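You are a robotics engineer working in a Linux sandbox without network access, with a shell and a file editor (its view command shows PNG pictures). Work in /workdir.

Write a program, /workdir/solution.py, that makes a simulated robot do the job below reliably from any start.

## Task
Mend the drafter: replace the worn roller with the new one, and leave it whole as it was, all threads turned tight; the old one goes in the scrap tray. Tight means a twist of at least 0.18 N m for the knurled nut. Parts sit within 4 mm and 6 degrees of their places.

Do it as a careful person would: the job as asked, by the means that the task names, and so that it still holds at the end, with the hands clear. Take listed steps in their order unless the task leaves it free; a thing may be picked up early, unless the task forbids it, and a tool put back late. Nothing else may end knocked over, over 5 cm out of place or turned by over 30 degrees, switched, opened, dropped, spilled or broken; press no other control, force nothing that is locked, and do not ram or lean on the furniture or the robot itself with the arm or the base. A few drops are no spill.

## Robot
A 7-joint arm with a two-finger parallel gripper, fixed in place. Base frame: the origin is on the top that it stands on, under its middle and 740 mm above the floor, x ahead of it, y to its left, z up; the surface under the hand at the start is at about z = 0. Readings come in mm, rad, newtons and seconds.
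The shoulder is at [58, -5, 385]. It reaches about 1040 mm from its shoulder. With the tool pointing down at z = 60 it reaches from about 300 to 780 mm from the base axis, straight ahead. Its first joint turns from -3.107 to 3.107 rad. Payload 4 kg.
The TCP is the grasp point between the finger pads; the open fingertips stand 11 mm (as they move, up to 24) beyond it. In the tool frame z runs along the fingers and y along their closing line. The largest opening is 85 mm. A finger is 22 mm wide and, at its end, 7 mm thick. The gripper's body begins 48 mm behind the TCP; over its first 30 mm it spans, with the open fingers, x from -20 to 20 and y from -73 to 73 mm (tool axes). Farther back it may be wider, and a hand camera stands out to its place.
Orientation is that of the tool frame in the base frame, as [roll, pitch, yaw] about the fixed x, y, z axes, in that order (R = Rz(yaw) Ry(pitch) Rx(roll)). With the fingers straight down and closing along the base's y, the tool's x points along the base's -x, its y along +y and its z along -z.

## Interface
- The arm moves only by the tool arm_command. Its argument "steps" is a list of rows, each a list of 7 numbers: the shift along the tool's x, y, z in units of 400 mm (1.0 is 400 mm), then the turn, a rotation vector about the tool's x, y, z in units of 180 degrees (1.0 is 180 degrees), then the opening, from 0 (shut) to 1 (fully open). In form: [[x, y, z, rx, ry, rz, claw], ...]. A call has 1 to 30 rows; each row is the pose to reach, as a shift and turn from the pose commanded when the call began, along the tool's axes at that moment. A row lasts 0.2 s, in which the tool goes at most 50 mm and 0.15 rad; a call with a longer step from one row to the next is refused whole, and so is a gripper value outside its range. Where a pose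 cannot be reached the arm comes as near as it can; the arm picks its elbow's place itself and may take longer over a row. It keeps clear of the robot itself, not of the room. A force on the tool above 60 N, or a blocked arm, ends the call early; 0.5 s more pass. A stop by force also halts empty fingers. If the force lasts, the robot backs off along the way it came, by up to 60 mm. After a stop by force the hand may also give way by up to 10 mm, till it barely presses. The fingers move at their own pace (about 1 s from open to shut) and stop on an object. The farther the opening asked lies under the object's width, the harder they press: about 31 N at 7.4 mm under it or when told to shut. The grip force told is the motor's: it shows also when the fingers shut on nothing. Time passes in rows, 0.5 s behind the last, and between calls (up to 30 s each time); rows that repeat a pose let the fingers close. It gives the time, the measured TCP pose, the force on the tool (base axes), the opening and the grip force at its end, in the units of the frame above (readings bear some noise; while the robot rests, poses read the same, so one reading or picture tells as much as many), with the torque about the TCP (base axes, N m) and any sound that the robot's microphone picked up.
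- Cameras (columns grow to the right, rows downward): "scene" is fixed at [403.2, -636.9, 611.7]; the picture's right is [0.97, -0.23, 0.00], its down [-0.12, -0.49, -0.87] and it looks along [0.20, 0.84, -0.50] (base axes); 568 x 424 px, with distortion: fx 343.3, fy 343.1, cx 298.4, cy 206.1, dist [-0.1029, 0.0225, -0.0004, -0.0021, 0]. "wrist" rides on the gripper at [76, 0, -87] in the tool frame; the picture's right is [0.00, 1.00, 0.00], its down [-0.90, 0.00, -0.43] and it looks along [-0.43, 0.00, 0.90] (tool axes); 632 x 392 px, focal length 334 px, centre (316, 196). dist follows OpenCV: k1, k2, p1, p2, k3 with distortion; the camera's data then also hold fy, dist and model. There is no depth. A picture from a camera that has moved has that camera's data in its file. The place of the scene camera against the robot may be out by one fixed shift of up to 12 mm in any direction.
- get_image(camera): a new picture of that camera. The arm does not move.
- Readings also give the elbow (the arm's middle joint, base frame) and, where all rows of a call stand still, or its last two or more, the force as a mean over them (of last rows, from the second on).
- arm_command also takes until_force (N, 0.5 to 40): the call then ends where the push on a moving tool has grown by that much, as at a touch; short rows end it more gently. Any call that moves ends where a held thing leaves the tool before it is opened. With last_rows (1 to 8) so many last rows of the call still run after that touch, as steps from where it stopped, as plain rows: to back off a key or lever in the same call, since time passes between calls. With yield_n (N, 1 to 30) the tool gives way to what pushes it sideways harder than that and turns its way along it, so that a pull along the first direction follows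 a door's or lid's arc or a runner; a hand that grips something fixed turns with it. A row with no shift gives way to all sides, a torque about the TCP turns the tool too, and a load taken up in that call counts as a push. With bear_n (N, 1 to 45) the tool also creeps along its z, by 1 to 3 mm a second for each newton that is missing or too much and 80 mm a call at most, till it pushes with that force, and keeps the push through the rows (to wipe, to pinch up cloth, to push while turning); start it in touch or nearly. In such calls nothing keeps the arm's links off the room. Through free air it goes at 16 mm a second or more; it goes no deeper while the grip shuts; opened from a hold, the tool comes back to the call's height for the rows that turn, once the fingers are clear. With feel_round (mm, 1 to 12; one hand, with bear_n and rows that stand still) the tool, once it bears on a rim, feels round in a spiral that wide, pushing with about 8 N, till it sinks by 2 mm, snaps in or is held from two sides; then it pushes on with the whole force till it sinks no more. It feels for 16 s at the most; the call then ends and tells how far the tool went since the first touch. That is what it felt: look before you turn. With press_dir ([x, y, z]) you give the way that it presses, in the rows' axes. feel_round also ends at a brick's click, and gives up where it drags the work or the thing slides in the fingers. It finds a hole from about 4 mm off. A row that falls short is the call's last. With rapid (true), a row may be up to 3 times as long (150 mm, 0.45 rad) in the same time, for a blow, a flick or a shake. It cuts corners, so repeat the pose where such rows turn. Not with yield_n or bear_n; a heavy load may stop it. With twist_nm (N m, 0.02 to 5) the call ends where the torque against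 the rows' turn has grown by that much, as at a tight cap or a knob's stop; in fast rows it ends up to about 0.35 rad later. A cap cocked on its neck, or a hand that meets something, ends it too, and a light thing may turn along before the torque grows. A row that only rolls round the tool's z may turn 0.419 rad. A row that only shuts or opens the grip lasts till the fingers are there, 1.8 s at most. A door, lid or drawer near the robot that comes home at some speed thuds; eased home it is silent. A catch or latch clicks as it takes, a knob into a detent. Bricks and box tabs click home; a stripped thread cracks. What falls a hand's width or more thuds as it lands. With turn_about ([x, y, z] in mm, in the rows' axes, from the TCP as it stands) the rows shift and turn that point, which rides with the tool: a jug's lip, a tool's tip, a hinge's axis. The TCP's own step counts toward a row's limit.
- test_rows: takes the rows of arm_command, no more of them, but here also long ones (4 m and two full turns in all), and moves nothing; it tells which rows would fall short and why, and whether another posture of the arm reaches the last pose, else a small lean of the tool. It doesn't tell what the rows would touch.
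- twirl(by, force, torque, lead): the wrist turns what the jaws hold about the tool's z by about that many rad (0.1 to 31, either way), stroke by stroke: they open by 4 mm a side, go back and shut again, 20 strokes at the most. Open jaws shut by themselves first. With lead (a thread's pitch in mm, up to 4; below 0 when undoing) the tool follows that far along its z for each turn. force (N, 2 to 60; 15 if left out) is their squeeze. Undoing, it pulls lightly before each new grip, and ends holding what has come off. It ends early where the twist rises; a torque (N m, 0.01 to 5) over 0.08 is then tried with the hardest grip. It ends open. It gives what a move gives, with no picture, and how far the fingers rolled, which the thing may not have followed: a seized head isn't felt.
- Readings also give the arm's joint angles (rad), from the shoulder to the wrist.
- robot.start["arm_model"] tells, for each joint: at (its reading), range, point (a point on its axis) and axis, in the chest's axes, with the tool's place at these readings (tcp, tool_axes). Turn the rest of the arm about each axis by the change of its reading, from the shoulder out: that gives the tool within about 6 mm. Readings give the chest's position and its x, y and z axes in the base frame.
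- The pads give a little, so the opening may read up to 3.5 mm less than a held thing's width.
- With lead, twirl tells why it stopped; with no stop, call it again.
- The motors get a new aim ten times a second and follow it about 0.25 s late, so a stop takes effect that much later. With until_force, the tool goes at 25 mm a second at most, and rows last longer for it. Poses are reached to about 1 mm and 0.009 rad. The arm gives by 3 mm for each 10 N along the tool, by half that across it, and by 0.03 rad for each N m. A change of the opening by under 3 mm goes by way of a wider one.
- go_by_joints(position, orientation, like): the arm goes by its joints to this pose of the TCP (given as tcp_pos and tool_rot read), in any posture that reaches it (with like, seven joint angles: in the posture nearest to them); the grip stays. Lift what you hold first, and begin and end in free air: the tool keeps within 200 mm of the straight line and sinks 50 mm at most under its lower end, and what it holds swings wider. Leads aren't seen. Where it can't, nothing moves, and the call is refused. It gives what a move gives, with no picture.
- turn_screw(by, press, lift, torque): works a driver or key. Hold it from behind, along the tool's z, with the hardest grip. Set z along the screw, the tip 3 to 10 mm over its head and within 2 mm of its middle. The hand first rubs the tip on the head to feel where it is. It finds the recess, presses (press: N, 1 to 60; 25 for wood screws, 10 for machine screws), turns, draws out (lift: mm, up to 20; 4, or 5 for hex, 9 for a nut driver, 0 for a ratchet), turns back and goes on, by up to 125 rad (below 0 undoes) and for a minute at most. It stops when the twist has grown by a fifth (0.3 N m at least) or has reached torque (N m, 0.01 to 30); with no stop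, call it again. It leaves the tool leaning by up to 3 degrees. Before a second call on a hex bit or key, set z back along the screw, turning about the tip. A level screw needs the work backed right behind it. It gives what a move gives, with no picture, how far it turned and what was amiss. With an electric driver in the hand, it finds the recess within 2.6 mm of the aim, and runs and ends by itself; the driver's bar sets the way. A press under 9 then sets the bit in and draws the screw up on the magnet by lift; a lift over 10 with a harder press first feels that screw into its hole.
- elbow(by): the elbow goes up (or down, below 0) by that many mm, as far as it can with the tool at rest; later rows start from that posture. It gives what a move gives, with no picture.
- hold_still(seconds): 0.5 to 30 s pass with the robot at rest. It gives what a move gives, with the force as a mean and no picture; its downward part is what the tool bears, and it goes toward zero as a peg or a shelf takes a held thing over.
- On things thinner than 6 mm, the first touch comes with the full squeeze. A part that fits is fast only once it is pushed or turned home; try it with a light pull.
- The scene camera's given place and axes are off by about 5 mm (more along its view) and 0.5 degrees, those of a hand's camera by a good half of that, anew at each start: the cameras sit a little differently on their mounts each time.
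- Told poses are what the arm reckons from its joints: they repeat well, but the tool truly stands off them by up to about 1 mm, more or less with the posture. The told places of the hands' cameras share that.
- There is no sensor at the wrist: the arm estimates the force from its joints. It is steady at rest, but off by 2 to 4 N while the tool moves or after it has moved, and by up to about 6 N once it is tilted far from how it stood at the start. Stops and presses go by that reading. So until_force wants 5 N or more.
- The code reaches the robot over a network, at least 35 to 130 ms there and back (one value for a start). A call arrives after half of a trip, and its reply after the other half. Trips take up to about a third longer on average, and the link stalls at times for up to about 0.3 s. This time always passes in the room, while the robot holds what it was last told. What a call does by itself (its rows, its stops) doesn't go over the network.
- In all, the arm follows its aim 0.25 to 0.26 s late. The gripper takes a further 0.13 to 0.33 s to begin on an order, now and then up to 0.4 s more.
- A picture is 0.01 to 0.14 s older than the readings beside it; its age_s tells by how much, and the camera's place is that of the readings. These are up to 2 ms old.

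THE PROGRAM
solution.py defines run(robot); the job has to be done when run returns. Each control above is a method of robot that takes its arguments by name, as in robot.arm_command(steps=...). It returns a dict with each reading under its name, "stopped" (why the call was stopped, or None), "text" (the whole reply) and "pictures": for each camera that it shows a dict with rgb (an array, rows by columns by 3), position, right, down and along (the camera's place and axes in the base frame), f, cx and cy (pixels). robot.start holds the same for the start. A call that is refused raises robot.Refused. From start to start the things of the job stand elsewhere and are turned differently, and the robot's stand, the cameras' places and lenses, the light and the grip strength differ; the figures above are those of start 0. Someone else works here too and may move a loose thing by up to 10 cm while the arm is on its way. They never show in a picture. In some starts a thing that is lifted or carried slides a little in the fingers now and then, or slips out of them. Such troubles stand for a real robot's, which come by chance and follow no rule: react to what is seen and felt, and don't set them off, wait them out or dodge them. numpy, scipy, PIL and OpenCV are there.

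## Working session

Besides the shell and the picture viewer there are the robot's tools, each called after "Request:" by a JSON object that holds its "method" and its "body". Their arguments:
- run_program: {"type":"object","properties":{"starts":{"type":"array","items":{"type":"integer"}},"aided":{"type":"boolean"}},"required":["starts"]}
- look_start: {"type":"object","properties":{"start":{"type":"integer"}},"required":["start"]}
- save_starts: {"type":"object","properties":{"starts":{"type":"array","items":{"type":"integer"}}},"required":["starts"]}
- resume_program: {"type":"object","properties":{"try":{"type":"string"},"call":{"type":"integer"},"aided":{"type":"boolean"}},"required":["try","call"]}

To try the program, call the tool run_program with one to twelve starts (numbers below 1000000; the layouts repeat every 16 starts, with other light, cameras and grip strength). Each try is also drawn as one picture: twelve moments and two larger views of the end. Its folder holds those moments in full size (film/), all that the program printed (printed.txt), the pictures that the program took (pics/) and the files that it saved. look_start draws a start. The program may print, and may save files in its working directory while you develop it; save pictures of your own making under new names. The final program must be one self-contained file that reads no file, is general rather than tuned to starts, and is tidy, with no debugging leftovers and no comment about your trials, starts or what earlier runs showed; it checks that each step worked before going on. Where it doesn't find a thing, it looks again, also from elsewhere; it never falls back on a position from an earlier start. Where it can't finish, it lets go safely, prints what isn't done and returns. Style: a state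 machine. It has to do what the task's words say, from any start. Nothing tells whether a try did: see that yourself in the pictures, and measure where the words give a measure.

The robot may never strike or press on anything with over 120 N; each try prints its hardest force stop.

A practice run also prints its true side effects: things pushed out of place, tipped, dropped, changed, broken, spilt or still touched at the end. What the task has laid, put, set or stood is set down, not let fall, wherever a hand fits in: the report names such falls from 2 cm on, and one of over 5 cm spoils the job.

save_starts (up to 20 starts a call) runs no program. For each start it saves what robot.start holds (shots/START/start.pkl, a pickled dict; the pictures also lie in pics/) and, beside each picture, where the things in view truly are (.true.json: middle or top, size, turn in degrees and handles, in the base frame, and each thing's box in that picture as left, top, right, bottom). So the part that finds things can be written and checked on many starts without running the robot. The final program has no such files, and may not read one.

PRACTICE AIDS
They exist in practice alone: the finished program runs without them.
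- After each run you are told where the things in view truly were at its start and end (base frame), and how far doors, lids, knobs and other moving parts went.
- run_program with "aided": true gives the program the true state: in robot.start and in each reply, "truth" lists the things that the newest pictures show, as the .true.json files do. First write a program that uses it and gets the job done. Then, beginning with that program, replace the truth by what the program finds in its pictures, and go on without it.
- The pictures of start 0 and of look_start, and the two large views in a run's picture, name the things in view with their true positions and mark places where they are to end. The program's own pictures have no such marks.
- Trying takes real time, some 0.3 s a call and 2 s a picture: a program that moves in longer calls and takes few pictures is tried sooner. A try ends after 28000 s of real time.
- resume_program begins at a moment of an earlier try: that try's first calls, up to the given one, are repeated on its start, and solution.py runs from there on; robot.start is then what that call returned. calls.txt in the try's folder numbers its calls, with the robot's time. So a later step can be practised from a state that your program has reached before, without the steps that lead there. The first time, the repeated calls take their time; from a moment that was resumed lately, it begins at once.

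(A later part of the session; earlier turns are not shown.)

Request:
{"method": "run_program", "body": {"starts": [1000,1001,1002,1003,1004,1005,1006,1007,1008,1009,1010,1011]}}

```text
start 1000: the program ran to its end; ended at 893 s after 507 calls; force stops 0; side effects: none; picture: runs/025_start1000/film.png
truly, at the start (base frame, mm): drafter stand middle [315.0, 399.0, 49.0], turned 34.0 degrees; roller middle [273.0, 371.0, 62.0], turned 34.0 degrees; roller middle [108.0, 434.0, 18.0], turned 140.0 degrees; roller middle [356.0, 427.0, 62.0], turned 34.0 degrees; weighting arm middle [315.0, 399.0, 80.0], turned 34.0 degrees; knurled nut middle [237.0, 346.0, 98.0], turned 34.0 degrees; knurled nut middle [393.0, 451.0, 98.0], turned 34.0 degrees; worn roller middle [315.0, 399.0, 62.0], turned 34.0 degrees; draft scrap top [486.0, 631.0, 4.0], turned -134.0 degrees; drafter leaflet middle [93.0, 724.0, 133.0], turned 54.0 degrees; spare roller board middle [88.0, 326.0, 17.0], turned 56.0 degrees
truly, at the end (base frame, mm): drafter stand middle [315.0, 399.0, 49.0], turned 34.0 degrees; roller middle [273.0, 371.0, 62.0], turned 34.0 degrees; roller middle [315.0, 400.0, 62.0], turned -146.0 degrees; roller middle [356.0, 427.0, 62.0], turned 34.0 degrees; weighting arm middle [315.0, 399.0, 80.0], turned 34.0 degrees; knurled nut middle [237.0, 347.0, 98.0], turned -151.0 degrees; knurled nut middle [393.0, 451.0, 98.0], turned -100.0 degrees; worn roller middle [473.0, 614.0, 18.0], turned 46.0 degrees; draft scrap top [487.0, 632.0, 4.0], turned -134.0 degrees; spare roller board middle [88.0, 326.0, 17.0], turned 56.0 degrees
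The near nut bore a twist of 0.55 N m.
The far nut bore a twist of 0.50 N m.
Done: the new roller is in, both nuts are tight and the worn roller is in the tray.

start 1001: the program ran to its end; ended at 932 s after 517 calls; force stops 0; side effects: none; picture: runs/025_start1001/film.png
truly, at the start (base frame, mm): drafter stand middle [544.0, 97.0, 49.0], turned -38.0 degrees; roller middle [505.0, 127.0, 62.0], turned -38.0 degrees; roller middle [295.0, 227.0, 20.0], turned -159.0 degrees; roller middle [584.0, 66.0, 62.0], turned -38.0 degrees; weighting arm middle [544.0, 97.0, 80.0], turned -38.0 degrees; knurled nut middle [471.0, 155.0, 98.0], turned -38.0 degrees; knurled nut middle [618.0, 38.0, 98.0], turned -38.0 degrees; worn roller middle [544.0, 97.0, 62.0], turned -38.0 degrees; draft scrap top [799.0, 148.0, 4.0], turned 2.0 degrees
truly, at the end (base frame, mm): drafter stand middle [545.0, 97.0, 49.0], turned -38.0 degrees; roller middle [506.0, 127.0, 62.0], turned -38.0 degrees; roller middle [545.0, 96.0, 62.0], turned 142.0 degrees; roller middle [584.0, 66.0, 62.0], turned -38.0 degrees; weighting arm middle [545.0, 97.0, 80.0], turned -38.0 degrees; knurled nut middle [471.0, 155.0, 98.0], turned 64.0 degrees; knurled nut middle [619.0, 38.0, 98.0], turned -131.0 degrees; worn roller middle [786.0, 146.0, 18.0], turned 2.0 degrees; draft scrap top [800.0, 148.0, 4.0], turned 2.0 degrees; spare roller board middle [262.0, 134.0, 17.0], turned -4.0 degrees
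The near nut bore a twist of 0.35 N m.
The far nut bore a twist of 0.50 N m.
Done: the new roller is in, both nuts are tight and the worn roller is in the tray.

start 1002: the program ran to its end; ended at 950 s after 507 calls; force stops 0; side effects: none; picture: runs/025_start1002/film.png
truly, at the start (base frame, mm): drafter stand middle [74.0, -568.0, 49.0], turned -72.0 degrees; roller middle [58.0, -521.0, 62.0], turned -72.0 degrees; roller middle [123.0, -271.0, 23.0], turned -179.0 degrees; roller middle [90.0, -616.0, 62.0], turned -72.0 degrees; weighting arm middle [74.0, -568.0, 80.0], turned -72.0 degrees; knurled nut middle [45.0, -479.0, 98.0], turned -72.0 degrees; knurled nut middle [104.0, -657.0, 98.0], turned -72.0 degrees; worn roller middle [74.0, -568.0, 62.0], turned -72.0 degrees; draft scrap top [172.0, -820.0, 4.0], turned -61.0 degrees; drafter leaflet middle [429.0, -576.0, 133.0], turned -87.0 degrees; spare roller board middle [165.0, -292.0, 17.0], turned -87.0 degrees
truly, at the end (base frame, mm): drafter stand middle [74.0, -568.0, 49.0], turned -72.0 degrees; roller middle [58.0, -521.0, 62.0], turned -72.0 degrees; roller middle [72.0, -568.0, 62.0], turned 108.0 degrees; roller middle [90.0, -616.0, 62.0], turned -72.0 degrees; weighting arm middle [73.0, -568.0, 80.0], turned -72.0 degrees; knurled nut middle [45.0, -479.0, 98.0], turned 174.0 degrees; knurled nut middle [103.0, -658.0, 98.0], turned 136.0 degrees; worn roller middle [162.0, -808.0, 18.0], turned -61.0 degrees; draft scrap top [172.0, -821.0, 4.0], turned -61.0 degrees; spare roller board middle [162.0, -292.0, 17.0], turned -88.0 degrees
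Setback (fit the new roller): something is in the way of the fingers at the new roller
Setback (fit the new roller): something is in the way of the fingers at the new roller
The near nut bore a twist of 0.58 N m.
The far nut bore a twist of 0.47 N m.
Done: the new roller is in, both nuts are tight and the worn roller is in the tray.

start 1003: the program ran to its end; ended at 920 s after 523 calls; force stops 0; side effects: none; picture: runs/025_start1003/film.png
truly, at the start (base frame, mm): drafter stand middle [545.0, 109.0, 49.0], turned -55.0 degrees; roller middle [517.0, 150.0, 62.0], turned -55.0 degrees; roller middle [303.0, 214.0, 20.0], turned 76.0 degrees; roller middle [574.0, 68.0, 62.0], turned -55.0 degrees; weighting arm middle [545.0, 109.0, 80.0], turned -55.0 degrees; knurled nut middle [492.0, 186.0, 98.0], turned -55.0 degrees; knurled nut middle [599.0, 32.0, 98.0], turned -55.0 degrees; worn roller middle [545.0, 109.0, 62.0], turned -55.0 degrees; draft scrap top [776.0, 96.0, 4.0], turned 18.0 degrees; drafter leaflet middle [492.0, 404.0, 133.0], turned 10.0 degrees; spare roller board middle [240.0, 133.0, 17.0], turned 2.0 degrees
truly, at the end (base frame, mm): drafter stand middle [546.0, 109.0, 49.0], turned -55.0 degrees; roller middle [517.0, 150.0, 62.0], turned -55.0 degrees; roller middle [546.0, 109.0, 62.0], turned 125.0 degrees; roller middle [574.0, 68.0, 62.0], turned -55.0 degrees; weighting arm middle [546.0, 109.0, 80.0], turned -55.0 degrees; knurled nut middle [492.0, 186.0, 98.0], turned 137.0 degrees; knurled nut middle [599.0, 32.0, 98.0], turned 165.0 degrees; worn roller middle [762.0, 93.0, 18.0], turned -162.0 degrees; draft scrap top [777.0, 96.0, 4.0], turned 18.0 degrees; drafter leaflet middle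 [492.0, 404.0, 133.0], turned 10.0 degrees
The near nut bore a twist of 0.58 N m.
The far nut bore a twist of 0.50 N m.
Done: the new roller is in, both nuts are tight and the worn roller is in the tray.

start 1004: the program ran to its end; ended at 1008 s after 544 calls; force stops 0; side effects: none; picture: runs/025_start1004/film.png
truly, at the start (base frame, mm): drafter stand middle [550.0, 110.0, 49.0], turned -4.0 degrees; roller middle [500.0, 114.0, 62.0], turned -4.0 degrees; roller middle [310.0, 49.0, 23.0], turned 99.0 degrees; roller middle [599.0, 107.0, 62.0], turned -4.0 degrees; weighting arm middle [550.0, 110.0, 80.0], turned -4.0 degrees; knurled nut middle [456.0, 117.0, 98.0], turned -4.0 degrees; knurled nut middle [643.0, 104.0, 98.0], turned -4.0 degrees; worn roller middle [550.0, 110.0, 62.0], turned -4.0 degrees; draft scrap top [822.0, 123.0, 4.0], turned -2.0 degrees; spare roller board middle [307.0, 132.0, 17.0], turned -16.0 degrees; drafter leaflet middle [553.0, 404.0, 133.0], turned 9.0 degrees
truly, at the end (base frame, mm): drafter stand middle [550.0, 110.0, 49.0], turned -4.0 degrees; roller middle [500.0, 114.0, 62.0], turned -4.0 degrees; roller middle [550.0, 112.0, 62.0], turned 176.0 degrees; roller middle [600.0, 107.0, 62.0], turned -4.0 degrees; weighting arm middle [550.0, 110.0, 80.0], turned -4.0 degrees; knurled nut middle [456.0, 117.0, 98.0], turned 174.0 degrees; knurled nut middle [644.0, 104.0, 98.0], turned -109.0 degrees; worn roller middle [805.0, 120.0, 18.0], turned -3.0 degrees; draft scrap top [822.0, 123.0, 4.0], turned -2.0 degrees; spare roller board middle [307.0, 132.0, 17.0], turned -16.0 degrees; drafter leaflet middle [553.0, 404.0, 133.0], turned 9.0 degrees
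Setback (fit the new roller): something is in the way of the fingers at the new roller
The near nut bore a twist of 0.45 N m.
The far nut bore a twist of 0.43 N m.
Done: the new roller is in, both nuts are tight and the worn roller is in the tray.

start 1005: the program ran to its end; ended at 889 s after 492 calls; force stops 0; side effects: none; picture: runs/025_start1005/film.png
truly, at the start (base frame, mm): drafter stand middle [590.0, -14.0, 49.0], turned -20.0 degrees; roller middle [543.0, 3.0, 62.0], turned -20.0 degrees; roller middle [359.0, -46.0, 20.0], turned 27.0 degrees; roller middle [637.0, -31.0, 62.0], turned -20.0 degrees; weighting arm middle [590.0, -14.0, 80.0], turned -20.0 degrees; knurled nut middle [502.0, 18.0, 98.0], turned -20.0 degrees; knurled nut middle [679.0, -45.0, 98.0], turned -20.0 degrees; worn roller middle [590.0, -14.0, 62.0], turned -20.0 degrees; draft scrap top [846.0, 28.0, 4.0], turned 0.0 degrees; drafter leaflet middle [562.0, 306.0, 133.0], turned 7.0 degrees
truly, at the end (base frame, mm): drafter stand middle [590.0, -14.0, 49.0], turned -20.0 degrees; roller middle [543.0, 3.0, 62.0], turned -20.0 degrees; roller middle [590.0, -15.0, 62.0], turned 161.0 degrees; roller middle [638.0, -31.0, 62.0], turned -20.0 degrees; weighting arm middle [591.0, -15.0, 80.0], turned -19.0 degrees; knurled nut middle [502.0, 17.0, 98.0], turned 117.0 degrees; knurled nut middle [679.0, -46.0, 98.0], turned -162.0 degrees; worn roller middle [829.0, 28.0, 18.0], turned 0.0 degrees; draft scrap top [846.0, 28.0, 4.0], turned 0.0 degrees; drafter leaflet middle [562.0, 306.0, 133.0], turned 7.0 degrees
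The near nut bore a twist of 0.69 N m.
The far nut bore a twist of 0.62 N m.
Done: the new roller is in, both nuts are tight and the worn roller is in the tray.

start 1006: the program ran to its end; ended at 916 s after 526 calls; force stops 0; side effects: none; picture: runs/025_start1006/film.png
truly, at the start (base frame, mm): drafter stand middle [501.0, 34.0, 49.0], turned 38.0 degrees; roller middle [462.0, 3.0, 62.0], turned 38.0 degrees; roller middle [311.0, 68.0, 14.0], turned -168.0 degrees; roller middle [540.0, 65.0, 62.0], turned 38.0 degrees; weighting arm middle [501.0, 34.0, 80.0], turned 38.0 degrees; knurled nut middle [427.0, -24.0, 98.0], turned 38.0 degrees; knurled nut middle [575.0, 92.0, 98.0], turned 38.0 degrees; worn roller middle [501.0, 34.0, 62.0], turned 38.0 degrees; draft scrap top [752.0, 126.0, 4.0], turned -8.0 degrees; drafter leaflet middle [498.0, 377.0, 133.0], turned 5.0 degrees; scrap tray middle [752.0, 126.0, 16.0], turned -8.0 degrees
truly, at the end (base frame, mm): drafter stand middle [501.0, 34.0, 49.0], turned 38.0 degrees; roller middle [462.0, 3.0, 62.0], turned 38.0 degrees; roller middle [501.0, 34.0, 62.0], turned 38.0 degrees; roller middle [540.0, 65.0, 62.0], turned 38.0 degrees; weighting arm middle [502.0, 35.0, 80.0], turned 39.0 degrees; knurled nut middle [427.0, -24.0, 98.0], turned 150.0 degrees; knurled nut middle [575.0, 92.0, 98.0], turned -169.0 degrees; worn roller middle [737.0, 126.0, 18.0], turned 172.0 degrees; draft scrap top [752.0, 126.0, 4.0], turned -8.0 degrees; spare roller board middle [242.0, 80.0, 17.0], turned 13.0 degrees
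Setback (fit the new roller): something is in the way of the fingers at the new roller
The near nut bore a twist of 0.50 N m.
The far nut bore a twist of 0.57 N m.
Done: the new roller is in, both nuts are tight and the worn roller is in the tray.

start 1007: the program ran to its end; ended at 937 s after 527 calls; force stops 0; side effects: none; picture: runs/025_start1007/film.png
truly, at the start (base frame, mm): drafter stand middle [598.0, 129.0, 49.0], turned -19.0 degrees; roller middle [551.0, 145.0, 62.0], turned -19.0 degrees; roller middle [327.0, 230.0, 20.0], turned 82.0 degrees; roller middle [645.0, 113.0, 62.0], turned -19.0 degrees; weighting arm middle [598.0, 129.0, 80.0], turned -19.0 degrees; knurled nut middle [509.0, 160.0, 98.0], turned -19.0 degrees; knurled nut middle [687.0, 99.0, 98.0], turned -19.0 degrees; worn roller middle [598.0, 129.0, 62.0], turned -19.0 degrees; draft scrap top [841.0, 147.0, 4.0], turned 9.0 degrees
truly, at the end (base frame, mm): drafter stand middle [598.0, 129.0, 49.0], turned -19.0 degrees; roller middle [551.0, 145.0, 62.0], turned -19.0 degrees; roller middle [598.0, 129.0, 62.0], turned 161.0 degrees; roller middle [645.0, 113.0, 62.0], turned -19.0 degrees; weighting arm middle [599.0, 130.0, 80.0], turned -19.0 degrees; knurled nut middle [509.0, 160.0, 98.0], turned 45.0 degrees; knurled nut middle [687.0, 98.0, 98.0], turned -136.0 degrees; worn roller middle [825.0, 144.0, 18.0], turned 9.0 degrees; draft scrap top [842.0, 147.0, 4.0], turned 9.0 degrees; drafter leaflet middle [562.0, 428.0, 133.0], turned -3.0 degrees; spare roller board middle [325.0, 144.0, 17.0], turned -24.0 degrees
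Setback (fit the new roller): something is in the way of the fingers at the new roller
Setback (fit the new roller): something is in the way of the fingers at the new roller
The near nut bore a twist of 0.40 N m.
The far nut bore a twist of 0.33 N m.
Done: the new roller is in, both nuts are tight and the worn roller is in the tray.

start 1008: the program ran to its end; ended at 951 s after 500 calls; force stops 0; side effects: none; picture: runs/025_start1008/film.png
truly, at the start (base frame, mm): drafter stand middle [533.0, 159.0, 49.0], turned 48.0 degrees; roller middle [499.0, 122.0, 62.0], turned 48.0 degrees; roller middle [149.0, 231.0, 14.0], turned -13.0 degrees; roller middle [566.0, 196.0, 62.0], turned 48.0 degrees; weighting arm middle [533.0, 159.0, 80.0], turned 48.0 degrees; knurled nut middle [470.0, 89.0, 98.0], turned 48.0 degrees; knurled nut middle [596.0, 229.0, 98.0], turned 48.0 degrees; worn roller middle [533.0, 159.0, 62.0], turned 48.0 degrees; draft scrap top [766.0, 129.0, 4.0], turned -8.0 degrees; scrap tray middle [766.0, 129.0, 16.0], turned -8.0 degrees; spare roller board middle [282.0, 145.0, 17.0], turned 9.0 degrees
truly, at the end (base frame, mm): drafter stand middle [533.0, 159.0, 49.0], turned 48.0 degrees; roller middle [499.0, 121.0, 62.0], turned 48.0 degrees; roller middle [534.0, 157.0, 62.0], turned -132.0 degrees; roller middle [566.0, 196.0, 62.0], turned 48.0 degrees; weighting arm middle [534.0, 159.0, 80.0], turned 48.0 degrees; knurled nut middle [470.0, 89.0, 98.0], turned -165.0 degrees; knurled nut middle [596.0, 228.0, 98.0], turned 129.0 degrees; worn roller middle [750.0, 130.0, 18.0], turned 173.0 degrees; draft scrap top [767.0, 129.0, 4.0], turned -8.0 degrees; spare roller board middle [282.0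, 145.0, 17.0], turned 9.0 degrees; drafter leaflet middle [527.0, 444.0, 133.0], turned -2.0 degrees
The near nut bore a twist of 0.30 N m.
The far nut bore a twist of 0.47 N m.
Done: the new roller is in, both nuts are tight and the worn roller is in the tray.

start 1009: the program ran to its end; ended at 902 s after 517 calls; force stops 0; side effects: none; picture: runs/025_start1009/film.png
truly, at the start (base frame, mm): drafter stand middle [464.0, -47.0, 49.0], turned -27.0 degrees; roller middle [420.0, -24.0, 62.0], turned -27.0 degrees; roller middle [171.0, -248.0, 14.0], turned -119.0 degrees; roller middle [509.0, -70.0, 62.0], turned -27.0 degrees; weighting arm middle [464.0, -47.0, 80.0], turned -27.0 degrees; knurled nut middle [381.0, -4.0, 98.0], turned -27.0 degrees; knurled nut middle [548.0, -91.0, 98.0], turned -27.0 degrees; worn roller middle [464.0, -47.0, 62.0], turned -27.0 degrees; draft scrap top [731.0, -68.0, 4.0], turned -5.0 degrees
truly, at the end (base frame, mm): drafter stand middle [464.0, -47.0, 49.0], turned -27.0 degrees; roller middle [420.0, -24.0, 62.0], turned -27.0 degrees; roller middle [465.0, -48.0, 62.0], turned -27.0 degrees; roller middle [509.0, -70.0, 62.0], turned -27.0 degrees; weighting arm middle [465.0, -48.0, 80.0], turned -27.0 degrees; knurled nut middle [381.0, -4.0, 98.0], turned 55.0 degrees; knurled nut middle [548.0, -91.0, 98.0], turned -161.0 degrees; worn roller middle [746.0, -73.0, 18.0], turned -6.0 degrees; draft scrap top [731.0, -68.0, 4.0], turned -5.0 degrees; drafter leaflet middle [475.0, 243.0, 133.0], turned 5.0 degrees; spare roller board middle [212.0, -67.0, 17.0], turned -6.0 degrees
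The near nut bore a twist of 0.48 N m.
The far nut bore a twist of 0.61 N m.
Done: the new roller is in, both nuts are tight and the worn roller is in the tray.

start 1010: the program ran to its end; ended at 931 s after 517 calls; force stops 0; side effects: none; picture: runs/025_start1010/film.png
truly, at the start (base frame, mm): drafter stand middle [348.0, 465.0, 49.0], turned -18.0 degrees; roller middle [300.0, 481.0, 62.0], turned -18.0 degrees; roller middle [129.0, 428.0, 14.0], turned -144.0 degrees; roller middle [395.0, 450.0, 62.0], turned -18.0 degrees; weighting arm middle [348.0, 465.0, 80.0], turned -18.0 degrees; knurled nut middle [258.0, 494.0, 98.0], turned -18.0 degrees; knurled nut middle [437.0, 437.0, 98.0], turned -18.0 degrees; worn roller middle [348.0, 465.0, 62.0], turned -18.0 degrees; draft scrap top [446.0, 692.0, 4.0], turned 47.0 degrees; spare roller board middle [86.0, 322.0, 17.0], turned 38.0 degrees
truly, at the end (base frame, mm): drafter stand middle [348.0, 465.0, 49.0], turned -18.0 degrees; roller middle [300.0, 480.0, 62.0], turned -18.0 degrees; roller middle [348.0, 464.0, 62.0], turned 163.0 degrees; roller middle [395.0, 450.0, 62.0], turned -18.0 degrees; weighting arm middle [348.0, 465.0, 80.0], turned -17.0 degrees; knurled nut middle [258.0, 493.0, 98.0], turned 86.0 degrees; knurled nut middle [437.0, 436.0, 98.0], turned 147.0 degrees; worn roller middle [433.0, 676.0, 18.0], turned 47.0 degrees; draft scrap top [446.0, 693.0, 4.0], turned 47.0 degrees
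Setback (start the thread of the far nut): the nut sits -3 mm off its height in the fingers
The near nut bore a twist of 0.57 N m.
The far nut bore a twist of 0.38 N m.
Done: the new roller is in, both nuts are tight and the worn roller is in the tray.

start 1011: the program ran to its end; ended at 896 s after 511 calls; force stops 0; side effects: none; picture: runs/025_start1011/film.png
truly, at the start (base frame, mm): drafter stand middle [492.0, 235.0, 49.0], turned 33.0 degrees; roller middle [450.0, 208.0, 62.0], turned 33.0 degrees; roller middle [359.0, 368.0, 14.0], turned 44.0 degrees; roller middle [534.0, 262.0, 62.0], turned 33.0 degrees; weighting arm middle [492.0, 235.0, 80.0], turned 33.0 degrees; knurled nut middle [413.0, 184.0, 98.0], turned 33.0 degrees; knurled nut middle [571.0, 286.0, 98.0], turned 33.0 degrees; worn roller middle [492.0, 235.0, 62.0], turned 33.0 degrees; draft scrap top [544.0, 515.0, 4.0], turned 61.0 degrees; drafter leaflet middle [165.0, 489.0, 133.0], turned 50.0 degrees; scrap tray middle [544.0, 515.0, 16.0], turned 61.0 degrees; spare roller board middle [183.0, 117.0, 17.0], turned 59.0 degrees
truly, at the end (base frame, mm): drafter stand middle [492.0, 235.0, 49.0], turned 33.0 degrees; roller middle [450.0, 208.0, 62.0], turned 33.0 degrees; roller middle [491.0, 236.0, 62.0], turned 33.0 degrees; roller middle [534.0, 262.0, 62.0], turned 33.0 degrees; weighting arm middle [492.0, 236.0, 80.0], turned 32.0 degrees; knurled nut middle [413.0, 184.0, 98.0], turned 168.0 degrees; knurled nut middle [571.0, 286.0, 98.0], turned -121.0 degrees; worn roller middle [541.0, 516.0, 18.0], turned 62.0 degrees; draft scrap top [544.0, 515.0, 4.0], turned 61.0 degrees
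The near nut bore a twist of 0.54 N m.
The far nut bore a twist of 0.46 N m.
Done: the new roller is in, both nuts are tight and the worn roller is in the tray.
```

View /workdir/runs/025_start1010/film.png

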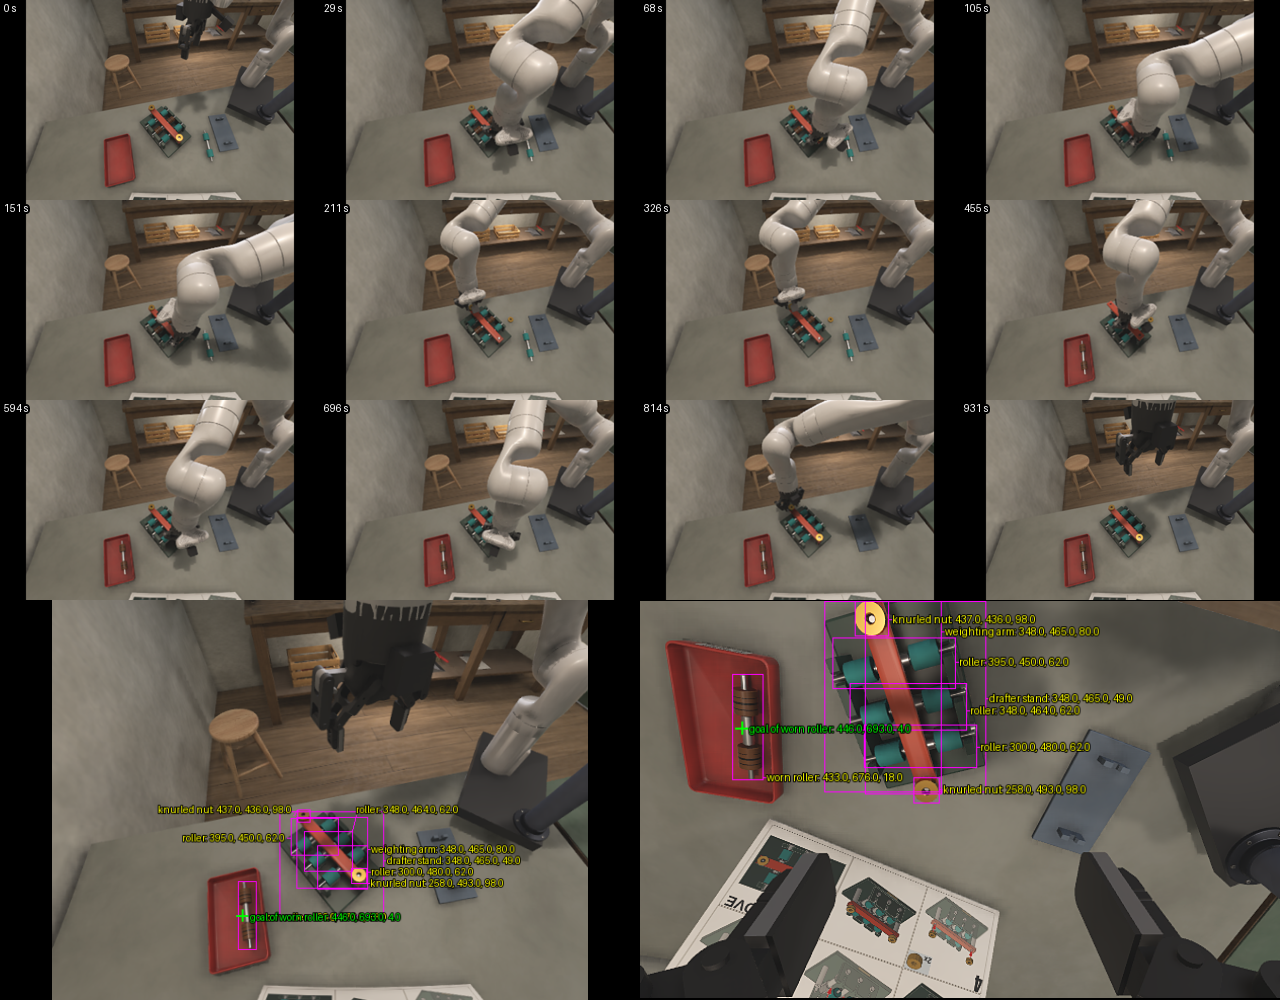

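View /workdir/runs/025_start1002/film.png

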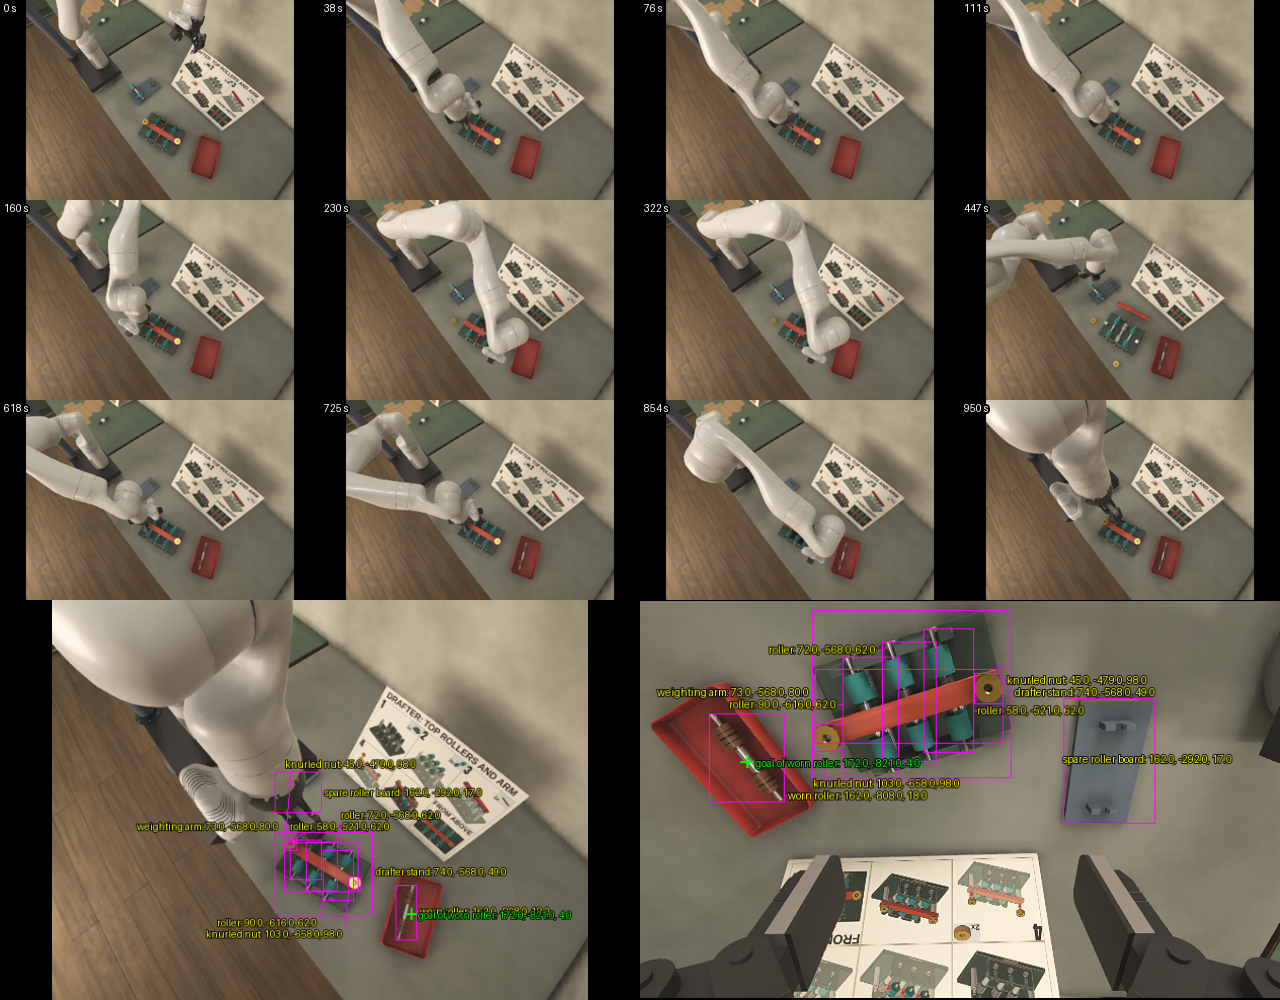

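Request:
{"method": "run_program", "body": {"starts": [1012,1013,1014,1015,2019,2037,2056,2074,2092,2109,2126,2143]}}

```text
start 1012: the program ran to its end; ended at 924 s after 519 calls; force stops 0; side effects: none; picture: runs/026_start1012/film.png
truly, at the start (base frame, mm): drafter stand middle [557.0, 171.0, 49.0], turned 14.0 degrees; roller middle [509.0, 159.0, 62.0], turned 14.0 degrees; roller middle [223.0, 187.0, 20.0], turned -125.0 degrees; roller middle [606.0, 183.0, 62.0], turned 14.0 degrees; weighting arm middle [557.0, 171.0, 80.0], turned 14.0 degrees; knurled nut middle [466.0, 148.0, 98.0], turned 14.0 degrees; knurled nut middle [649.0, 194.0, 98.0], turned 14.0 degrees; worn roller middle [557.0, 171.0, 62.0], turned 14.0 degrees; draft scrap top [814.0, 134.0, 4.0], turned -14.0 degrees
truly, at the end (base frame, mm): drafter stand middle [557.0, 171.0, 49.0], turned 14.0 degrees; roller middle [509.0, 159.0, 62.0], turned 14.0 degrees; roller middle [558.0, 171.0, 62.0], turned -166.0 degrees; roller middle [606.0, 183.0, 62.0], turned 14.0 degrees; weighting arm middle [558.0, 171.0, 80.0], turned 14.0 degrees; knurled nut middle [466.0, 148.0, 98.0], turned -164.0 degrees; knurled nut middle [649.0, 193.0, 98.0], turned -87.0 degrees; worn roller middle [796.0, 141.0, 18.0], turned -14.0 degrees; draft scrap top [814.0, 134.0, 4.0], turned -14.0 degrees; drafter leaflet middle [548.0, 409.0, 133.0], turned 5.0 degrees; spare roller board middle [297.0, 139.0, 17.0], turned 8.0 degrees
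The near nut bore a twist of 0.26 N m.
The far nut bore a twist of 0.39 N m.
Done: the new roller is in, both nuts are tight and the worn roller is in the tray.

start 1013: the program ran to its end; ended at 913 s after 509 calls; force stops 0; side effects: none; picture: runs/026_start1013/film.png
truly, at the start (base frame, mm): drafter stand middle [120.0, 553.0, 49.0], turned 60.0 degrees; roller middle [96.0, 509.0, 62.0], turned 60.0 degrees; roller middle [51.0, 309.0, 23.0], turned -117.0 degrees; roller middle [145.0, 596.0, 62.0], turned 60.0 degrees; weighting arm middle [120.0, 553.0, 80.0], turned 60.0 degrees; knurled nut middle [74.0, 471.0, 98.0], turned 60.0 degrees; knurled nut middle [167.0, 634.0, 98.0], turned 60.0 degrees; worn roller middle [120.0, 553.0, 62.0], turned 60.0 degrees; draft scrap top [68.0, 831.0, 4.0], turned 111.0 degrees; drafter leaflet middle [-245.0, 534.0, 133.0], turned 91.0 degrees; spare roller board middle [19.0, 328.0, 17.0], turned 103.0 degrees
truly, at the end (base frame, mm): drafter stand middle [120.0, 552.0, 49.0], turned 60.0 degrees; roller middle [96.0, 509.0, 62.0], turned 60.0 degrees; roller middle [119.0, 553.0, 62.0], turned -120.0 degrees; roller middle [145.0, 596.0, 62.0], turned 60.0 degrees; weighting arm middle [120.0, 553.0, 80.0], turned 60.0 degrees; knurled nut middle [74.0, 471.0, 98.0], turned -124.0 degrees; knurled nut middle [167.0, 634.0, 98.0], turned -86.0 degrees; worn roller middle [77.0, 816.0, 18.0], turned -70.0 degrees; draft scrap top [68.0, 832.0, 4.0], turned 111.0 degrees; spare roller board middle [19.0, 328.0, 17.0], turned 103.0 degrees
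The near nut bore a twist of 0.46 N m.
The far nut bore a twist of 0.43 N m.
Done: the new roller is in, both nuts are tight and the worn roller is in the tray.

start 1014: the program ran to its end; ended at 903 s after 519 calls; force stops 0; side effects: none; picture: runs/026_start1014/film.png
truly, at the start (base frame, mm): drafter stand middle [567.0, 143.0, 49.0], turned -20.0 degrees; roller middle [520.0, 160.0, 62.0], turned -20.0 degrees; roller middle [415.0, 54.0, 14.0], turned -15.0 degrees; roller middle [614.0, 126.0, 62.0], turned -20.0 degrees; weighting arm middle [567.0, 143.0, 80.0], turned -20.0 degrees; knurled nut middle [479.0, 175.0, 98.0], turned -20.0 degrees; knurled nut middle [656.0, 111.0, 98.0], turned -20.0 degrees; worn roller middle [567.0, 143.0, 62.0], turned -20.0 degrees; draft scrap top [804.0, 127.0, 4.0], turned -6.0 degrees; spare roller board middle [307.0, 152.0, 17.0], turned -19.0 degrees; drafter leaflet middle [552.0, 409.0, 133.0], turned 2.0 degrees
truly, at the end (base frame, mm): drafter stand middle [567.0, 143.0, 49.0], turned -20.0 degrees; roller middle [520.0, 160.0, 62.0], turned -20.0 degrees; roller middle [568.0, 142.0, 62.0], turned -20.0 degrees; roller middle [614.0, 126.0, 62.0], turned -20.0 degrees; weighting arm middle [568.0, 144.0, 80.0], turned -20.0 degrees; knurled nut middle [479.0, 175.0, 98.0], turned 128.0 degrees; knurled nut middle [656.0, 111.0, 98.0], turned -140.0 degrees; worn roller middle [797.0, 130.0, 18.0], turned -5.0 degrees; draft scrap top [805.0, 128.0, 4.0], turned -6.0 degrees; drafter leaflet middle [552.0, 409.0, 133.0], turned 2.0 degrees; spare roller board middle [307.0, 152.0, 17.0], turned -19.0 degrees
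The near nut bore a twist of 0.41 N m.
The far nut bore a twist of 0.50 N m.
Done: the new roller is in, both nuts are tight and the worn roller is in the tray.

start 1015: the program ran to its end; ended at 995 s after 582 calls; force stops 0; side effects: none; picture: runs/026_start1015/film.png
truly, at the start (base frame, mm): drafter stand middle [480.0, 148.0, 49.0], turned 27.0 degrees; roller middle [435.0, 125.0, 62.0], turned 27.0 degrees; roller middle [310.0, 187.0, 14.0], turned 180.0 degrees; roller middle [525.0, 170.0, 62.0], turned 27.0 degrees; weighting arm middle [480.0, 148.0, 80.0], turned 27.0 degrees; knurled nut middle [396.0, 105.0, 98.0], turned 27.0 degrees; knurled nut middle [564.0, 190.0, 98.0], turned 27.0 degrees; worn roller middle [480.0, 148.0, 62.0], turned 27.0 degrees; draft scrap top [749.0, 143.0, 4.0], turned 24.0 degrees; drafter leaflet middle [490.0, 412.0, 133.0], turned -2.0 degrees
truly, at the end (base frame, mm): drafter stand middle [480.0, 147.0, 49.0], turned 27.0 degrees; roller middle [435.0, 125.0, 62.0], turned 27.0 degrees; roller middle [480.0, 148.0, 62.0], turned -153.0 degrees; roller middle [525.0, 170.0, 62.0], turned 27.0 degrees; weighting arm middle [480.0, 148.0, 80.0], turned 27.0 degrees; knurled nut middle [396.0, 105.0, 98.0], turned 135.0 degrees; knurled nut middle [564.0, 190.0, 98.0], turned -85.0 degrees; worn roller middle [749.0, 143.0, 18.0], turned 24.0 degrees; draft scrap top [750.0, 143.0, 4.0], turned 24.0 degrees; drafter leaflet middle [490.0, 412.0, 133.0], turned -2.0 degrees
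Setback (fit the weighting arm): the weighting arm is not where it should be
The weighting arm is lying or held awkwardly.
The near nut bore a twist of 0.40 N m.
The far nut bore a twist of 0.39 N m.
Done: the new roller is in, both nuts are tight and the worn roller is in the tray.

start 2019: the program ran to its end; ended at 899 s after 506 calls; force stops 0; side effects: none; picture: runs/026_start2019/film.png
truly, at the start (base frame, mm): drafter stand middle [492.0, 235.0, 49.0], turned 33.0 degrees; roller middle [450.0, 208.0, 62.0], turned 33.0 degrees; roller middle [359.0, 368.0, 14.0], turned 44.0 degrees; roller middle [534.0, 262.0, 62.0], turned 33.0 degrees; weighting arm middle [492.0, 235.0, 80.0], turned 33.0 degrees; knurled nut middle [413.0, 184.0, 98.0], turned 33.0 degrees; knurled nut middle [571.0, 286.0, 98.0], turned 33.0 degrees; worn roller middle [492.0, 235.0, 62.0], turned 33.0 degrees; draft scrap top [544.0, 515.0, 4.0], turned 61.0 degrees
truly, at the end (base frame, mm): drafter stand middle [492.0, 235.0, 49.0], turned 33.0 degrees; roller middle [450.0, 208.0, 62.0], turned 33.0 degrees; roller middle [492.0, 235.0, 62.0], turned 33.0 degrees; roller middle [534.0, 262.0, 62.0], turned 33.0 degrees; weighting arm middle [493.0, 235.0, 80.0], turned 32.0 degrees; knurled nut middle [413.0, 184.0, 98.0], turned 176.0 degrees; knurled nut middle [571.0, 286.0, 98.0], turned -104.0 degrees; worn roller middle [545.0, 514.0, 18.0], turned 61.0 degrees; draft scrap top [544.0, 515.0, 4.0], turned 61.0 degrees
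The near nut bore a twist of 0.38 N m.
The far nut bore a twist of 0.37 N m.
Done: the new roller is in, both nuts are tight and the worn roller is in the tray.

start 2037: the program ran to its end; ended at 919 s after 485 calls; force stops 0; side effects: none; picture: runs/026_start2037/film.png
truly, at the start (base frame, mm): drafter stand middle [120.0, 553.0, 49.0], turned 60.0 degrees; roller middle [96.0, 509.0, 62.0], turned 60.0 degrees; roller middle [51.0, 309.0, 23.0], turned -117.0 degrees; roller middle [145.0, 596.0, 62.0], turned 60.0 degrees; weighting arm middle [120.0, 553.0, 80.0], turned 60.0 degrees; knurled nut middle [74.0, 471.0, 98.0], turned 60.0 degrees; knurled nut middle [167.0, 634.0, 98.0], turned 60.0 degrees; worn roller middle [120.0, 553.0, 62.0], turned 60.0 degrees; draft scrap top [68.0, 831.0, 4.0], turned 111.0 degrees; drafter leaflet middle [-245.0, 534.0, 133.0], turned 91.0 degrees; spare roller board middle [19.0, 328.0, 17.0], turned 103.0 degrees
truly, at the end (base frame, mm): drafter stand middle [121.0, 553.0, 49.0], turned 60.0 degrees; roller middle [96.0, 510.0, 62.0], turned 60.0 degrees; roller middle [121.0, 553.0, 62.0], turned -120.0 degrees; roller middle [145.0, 596.0, 62.0], turned 60.0 degrees; weighting arm middle [121.0, 554.0, 80.0], turned 60.0 degrees; knurled nut middle [74.0, 471.0, 98.0], turned 174.0 degrees; knurled nut middle [167.0, 635.0, 98.0], turned -55.0 degrees; worn roller middle [76.0, 818.0, 18.0], turned -69.0 degrees; draft scrap top [68.0, 833.0, 4.0], turned 111.0 degrees; spare roller board middle [19.0, 328.0, 17.0], turned 103.0 degrees
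Setback (survey the bench): a move ended early: stopped in row 1: the arm was blocked (arm near the robot's body); the commanded pose is now the measured one
The near nut bore a twist of 0.33 N m.
The far nut bore a twist of 0.42 N m.
Done: the new roller is in, both nuts are tight and the worn roller is in the tray.

start 2056: the program ran to its end; ended at 997 s after 583 calls; force stops 0; side effects: none; picture: runs/026_start2056/film.png
truly, at the start (base frame, mm): drafter stand middle [315.0, 399.0, 49.0], turned 34.0 degrees; roller middle [273.0, 371.0, 62.0], turned 34.0 degrees; roller middle [108.0, 434.0, 18.0], turned 140.0 degrees; roller middle [356.0, 427.0, 62.0], turned 34.0 degrees; weighting arm middle [315.0, 399.0, 80.0], turned 34.0 degrees; knurled nut middle [237.0, 346.0, 98.0], turned 34.0 degrees; knurled nut middle [393.0, 451.0, 98.0], turned 34.0 degrees; worn roller middle [315.0, 399.0, 62.0], turned 34.0 degrees; draft scrap top [486.0, 631.0, 4.0], turned -134.0 degrees; scrap tray middle [486.0, 631.0, 16.0], turned -134.0 degrees; spare roller board middle [88.0, 326.0, 17.0], turned 56.0 degrees
truly, at the end (base frame, mm): drafter stand middle [315.0, 400.0, 49.0], turned 34.0 degrees; roller middle [273.0, 371.0, 62.0], turned 34.0 degrees; roller middle [315.0, 400.0, 62.0], turned -146.0 degrees; roller middle [356.0, 427.0, 62.0], turned 34.0 degrees; weighting arm middle [315.0, 400.0, 80.0], turned 34.0 degrees; knurled nut middle [237.0, 347.0, 98.0], turned -153.0 degrees; knurled nut middle [393.0, 452.0, 98.0], turned -90.0 degrees; worn roller middle [476.0, 620.0, 18.0], turned 46.0 degrees; draft scrap top [487.0, 632.0, 4.0], turned -134.0 degrees; spare roller board middle [88.0, 326.0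, 17.0], turned 56.0 degrees
Setback (scrap the worn roller): the part slipped out of the fingers
The worn roller is in its place on the stand.
Setback (fit the weighting arm): the weighting arm is not where it should be
The weighting arm is lying or held awkwardly.
Setback (start the thread of the far nut): the nut sits -3 mm off its height in the fingers
The near nut bore a twist of 0.44 N m.
The far nut bore a twist of 0.36 N m.
Done: the new roller is in, both nuts are tight and the worn roller is in the tray.

start 2074: the program ran to its end; ended at 1027 s after 569 calls; force stops 0; side effects: none; picture: runs/026_start2074/film.png
truly, at the start (base frame, mm): drafter stand middle [74.0, -568.0, 49.0], turned -72.0 degrees; roller middle [58.0, -521.0, 62.0], turned -72.0 degrees; roller middle [123.0, -271.0, 23.0], turned -179.0 degrees; roller middle [90.0, -616.0, 62.0], turned -72.0 degrees; weighting arm middle [74.0, -568.0, 80.0], turned -72.0 degrees; knurled nut middle [45.0, -479.0, 98.0], turned -72.0 degrees; knurled nut middle [104.0, -657.0, 98.0], turned -72.0 degrees; worn roller middle [74.0, -568.0, 62.0], turned -72.0 degrees; draft scrap top [172.0, -820.0, 4.0], turned -61.0 degrees; spare roller board middle [165.0, -292.0, 17.0], turned -87.0 degrees
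truly, at the end (base frame, mm): drafter stand middle [74.0, -568.0, 49.0], turned -72.0 degrees; roller middle [58.0, -521.0, 62.0], turned -72.0 degrees; roller middle [75.0, -568.0, 62.0], turned 109.0 degrees; roller middle [90.0, -616.0, 62.0], turned -72.0 degrees; weighting arm middle [75.0, -569.0, 80.0], turned -72.0 degrees; knurled nut middle [45.0, -479.0, 98.0], turned -168.0 degrees; knurled nut middle [104.0, -658.0, 98.0], turned 150.0 degrees; worn roller middle [165.0, -806.0, 18.0], turned -61.0 degrees; draft scrap top [172.0, -822.0, 4.0], turned -61.0 degrees
Setback (fit the new roller): something is in the way of the fingers at the new roller
Setback (fit the new roller): something is in the way of the fingers at the new roller
Setback (fit the weighting arm): the weighting arm is not where it should be
The weighting arm is lying or held awkwardly.
The near nut bore a twist of 0.48 N m.
The far nut bore a twist of 0.57 N m.
Done: the new roller is in, both nuts are tight and the worn roller is in the tray.

start 2092: the program ran to its end; ended at 905 s after 501 calls; force stops 0; side effects: none; picture: runs/026_start2092/film.png
truly, at the start (base frame, mm): drafter stand middle [550.0, 110.0, 49.0], turned -4.0 degrees; roller middle [500.0, 114.0, 62.0], turned -4.0 degrees; roller middle [310.0, 49.0, 23.0], turned 99.0 degrees; roller middle [599.0, 107.0, 62.0], turned -4.0 degrees; weighting arm middle [550.0, 110.0, 80.0], turned -4.0 degrees; knurled nut middle [456.0, 117.0, 98.0], turned -4.0 degrees; knurled nut middle [643.0, 104.0, 98.0], turned -4.0 degrees; worn roller middle [550.0, 110.0, 62.0], turned -4.0 degrees; draft scrap top [822.0, 123.0, 4.0], turned -2.0 degrees; drafter leaflet middle [553.0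, 404.0, 133.0], turned 9.0 degrees; spare roller board middle [307.0, 132.0, 17.0], turned -16.0 degrees; scrap tray middle [822.0, 123.0, 16.0], turned -2.0 degrees
truly, at the end (base frame, mm): drafter stand middle [550.0, 110.0, 49.0], turned -4.0 degrees; roller middle [500.0, 114.0, 62.0], turned -4.0 degrees; roller middle [550.0, 110.0, 62.0], turned 176.0 degrees; roller middle [600.0, 107.0, 62.0], turned -4.0 degrees; weighting arm middle [550.0, 110.0, 80.0], turned -4.0 degrees; knurled nut middle [456.0, 117.0, 98.0], turned 171.0 degrees; knurled nut middle [644.0, 104.0, 98.0], turned -117.0 degrees; worn roller middle [808.0, 121.0, 18.0], turned -3.0 degrees; draft scrap top [823.0, 124.0, 4.0], turned -2.0 degrees; spare roller board middle [307.0, 132.0, 17.0], turned -16.0 degrees; drafter leaflet middle [553.0, 404.0, 133.0], turned 9.0 degrees
Setback (fit the new roller): something is in the way of the fingers at the new roller
The near nut bore a twist of 0.60 N m.
The far nut bore a twist of 0.54 N m.
Done: the new roller is in, both nuts are tight and the worn roller is in the tray.

start 2109: the program ran to its end; ended at 890 s after 498 calls; force stops 0; side effects: none; picture: runs/026_start2109/film.png
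truly, at the start (base frame, mm): drafter stand middle [590.0, -14.0, 49.0], turned -20.0 degrees; roller middle [543.0, 3.0, 62.0], turned -20.0 degrees; roller middle [359.0, -46.0, 20.0], turned 27.0 degrees; roller middle [637.0, -31.0, 62.0], turned -20.0 degrees; weighting arm middle [590.0, -14.0, 80.0], turned -20.0 degrees; knurled nut middle [502.0, 18.0, 98.0], turned -20.0 degrees; knurled nut middle [679.0, -45.0, 98.0], turned -20.0 degrees; worn roller middle [590.0, -14.0, 62.0], turned -20.0 degrees; draft scrap top [846.0, 28.0, 4.0], turned 0.0 degrees; spare roller board middle [298.0, 34.0, 17.0], turned 5.0 degrees
truly, at the end (base frame, mm): drafter stand middle [590.0, -14.0, 49.0], turned -20.0 degrees; roller middle [543.0, 3.0, 62.0], turned -20.0 degrees; roller middle [590.0, -14.0, 62.0], turned 160.0 degrees; roller middle [637.0, -31.0, 62.0], turned -20.0 degrees; weighting arm middle [591.0, -14.0, 80.0], turned -20.0 degrees; knurled nut middle [502.0, 18.0, 98.0], turned 149.0 degrees; knurled nut middle [679.0, -46.0, 98.0], turned -165.0 degrees; worn roller middle [829.0, 29.0, 18.0], turned 0.0 degrees; draft scrap top [846.0, 28.0, 4.0], turned 0.0 degrees; drafter leaflet middle [562.0, 306.0, 133.0], turned 7.0 degrees
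The near nut bore a twist of 0.38 N m.
The far nut bore a twist of 0.50 N m.
Done: the new roller is in, both nuts are tight and the worn roller is in the tray.

start 2126: the program ran to its end; ended at 919 s after 520 calls; force stops 0; side effects: none; picture: runs/026_start2126/film.png
truly, at the start (base frame, mm): drafter stand middle [501.0, 34.0, 49.0], turned 38.0 degrees; roller middle [462.0, 3.0, 62.0], turned 38.0 degrees; roller middle [311.0, 68.0, 14.0], turned -168.0 degrees; roller middle [540.0, 65.0, 62.0], turned 38.0 degrees; weighting arm middle [501.0, 34.0, 80.0], turned 38.0 degrees; knurled nut middle [427.0, -24.0, 98.0], turned 38.0 degrees; knurled nut middle [575.0, 92.0, 98.0], turned 38.0 degrees; worn roller middle [501.0, 34.0, 62.0], turned 38.0 degrees; draft scrap top [752.0, 126.0, 4.0], turned -8.0 degrees; drafter leaflet middle [498.0, 377.0, 133.0], turned 5.0 degrees; scrap tray middle [752.0, 126.0, 16.0], turned -8.0 degrees; spare roller board middle [243.0, 81.0, 17.0], turned 12.0 degrees
truly, at the end (base frame, mm): drafter stand middle [501.0, 34.0, 49.0], turned 38.0 degrees; roller middle [462.0, 3.0, 62.0], turned 38.0 degrees; roller middle [502.0, 33.0, 62.0], turned 38.0 degrees; roller middle [541.0, 65.0, 62.0], turned 38.0 degrees; weighting arm middle [502.0, 34.0, 80.0], turned 39.0 degrees; knurled nut middle [427.0, -24.0, 98.0], turned 155.0 degrees; knurled nut middle [575.0, 92.0, 98.0], turned -154.0 degrees; worn roller middle [743.0, 128.0, 18.0], turned -8.0 degrees; draft scrap top [752.0, 126.0, 4.0], turned -8.0 degrees; spare roller board middle [243.0, 81.0, 17.0], turned 12.0 degrees
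Setback (scrap the worn roller): a move ended early: stopped in row 9: the held thing left the tool; the commanded pose is now the measured one
The worn roller is lying or held awkwardly.
Setback (fit the new roller): something is in the way of the fingers at the new roller
The near nut bore a twist of 0.37 N m.
The far nut bore a twist of 0.37 N m.
Done: the new roller is in, both nuts are tight and the worn roller is in the tray.

start 2143: the program ran to its end; ended at 951 s after 524 calls; force stops 0; side effects: none; picture: runs/026_start2143/film.png
truly, at the start (base frame, mm): drafter stand middle [598.0, 129.0, 49.0], turned -19.0 degrees; roller middle [551.0, 146.0, 62.0], turned -19.0 degrees; roller middle [327.0, 230.0, 20.0], turned 82.0 degrees; roller middle [645.0, 113.0, 62.0], turned -19.0 degrees; weighting arm middle [598.0, 129.0, 80.0], turned -19.0 degrees; knurled nut middle [509.0, 160.0, 98.0], turned -19.0 degrees; knurled nut middle [687.0, 99.0, 98.0], turned -19.0 degrees; worn roller middle [598.0, 129.0, 62.0], turned -19.0 degrees; draft scrap top [841.0, 147.0, 4.0], turned 9.0 degrees
truly, at the end (base frame, mm): drafter stand middle [598.0, 129.0, 49.0], turned -19.0 degrees; roller middle [551.0, 146.0, 62.0], turned -19.0 degrees; roller middle [598.0, 129.0, 62.0], turned 161.0 degrees; roller middle [645.0, 113.0, 62.0], turned -19.0 degrees; weighting arm middle [598.0, 129.0, 80.0], turned -19.0 degrees; knurled nut middle [509.0, 160.0, 98.0], turned 167.0 degrees; knurled nut middle [687.0, 99.0, 98.0], turned -159.0 degrees; worn roller middle [824.0, 144.0, 18.0], turned 9.0 degrees; draft scrap top [841.0, 147.0, 4.0], turned 9.0 degrees; drafter leaflet middle [562.0, 428.0, 133.0], turned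 -3.0 degrees; spare roller board middle [325.0, 144.0, 17.0], turned -24.0 degrees
Setback (fit the new roller): something is in the way of the fingers at the new roller
Setback (fit the new roller): something is in the way of the fingers at the new roller
The near nut bore a twist of 0.47 N m.
The far nut bore a twist of 0.53 N m.
Done: the new roller is in, both nuts are tight and the worn roller is in the tray.
```

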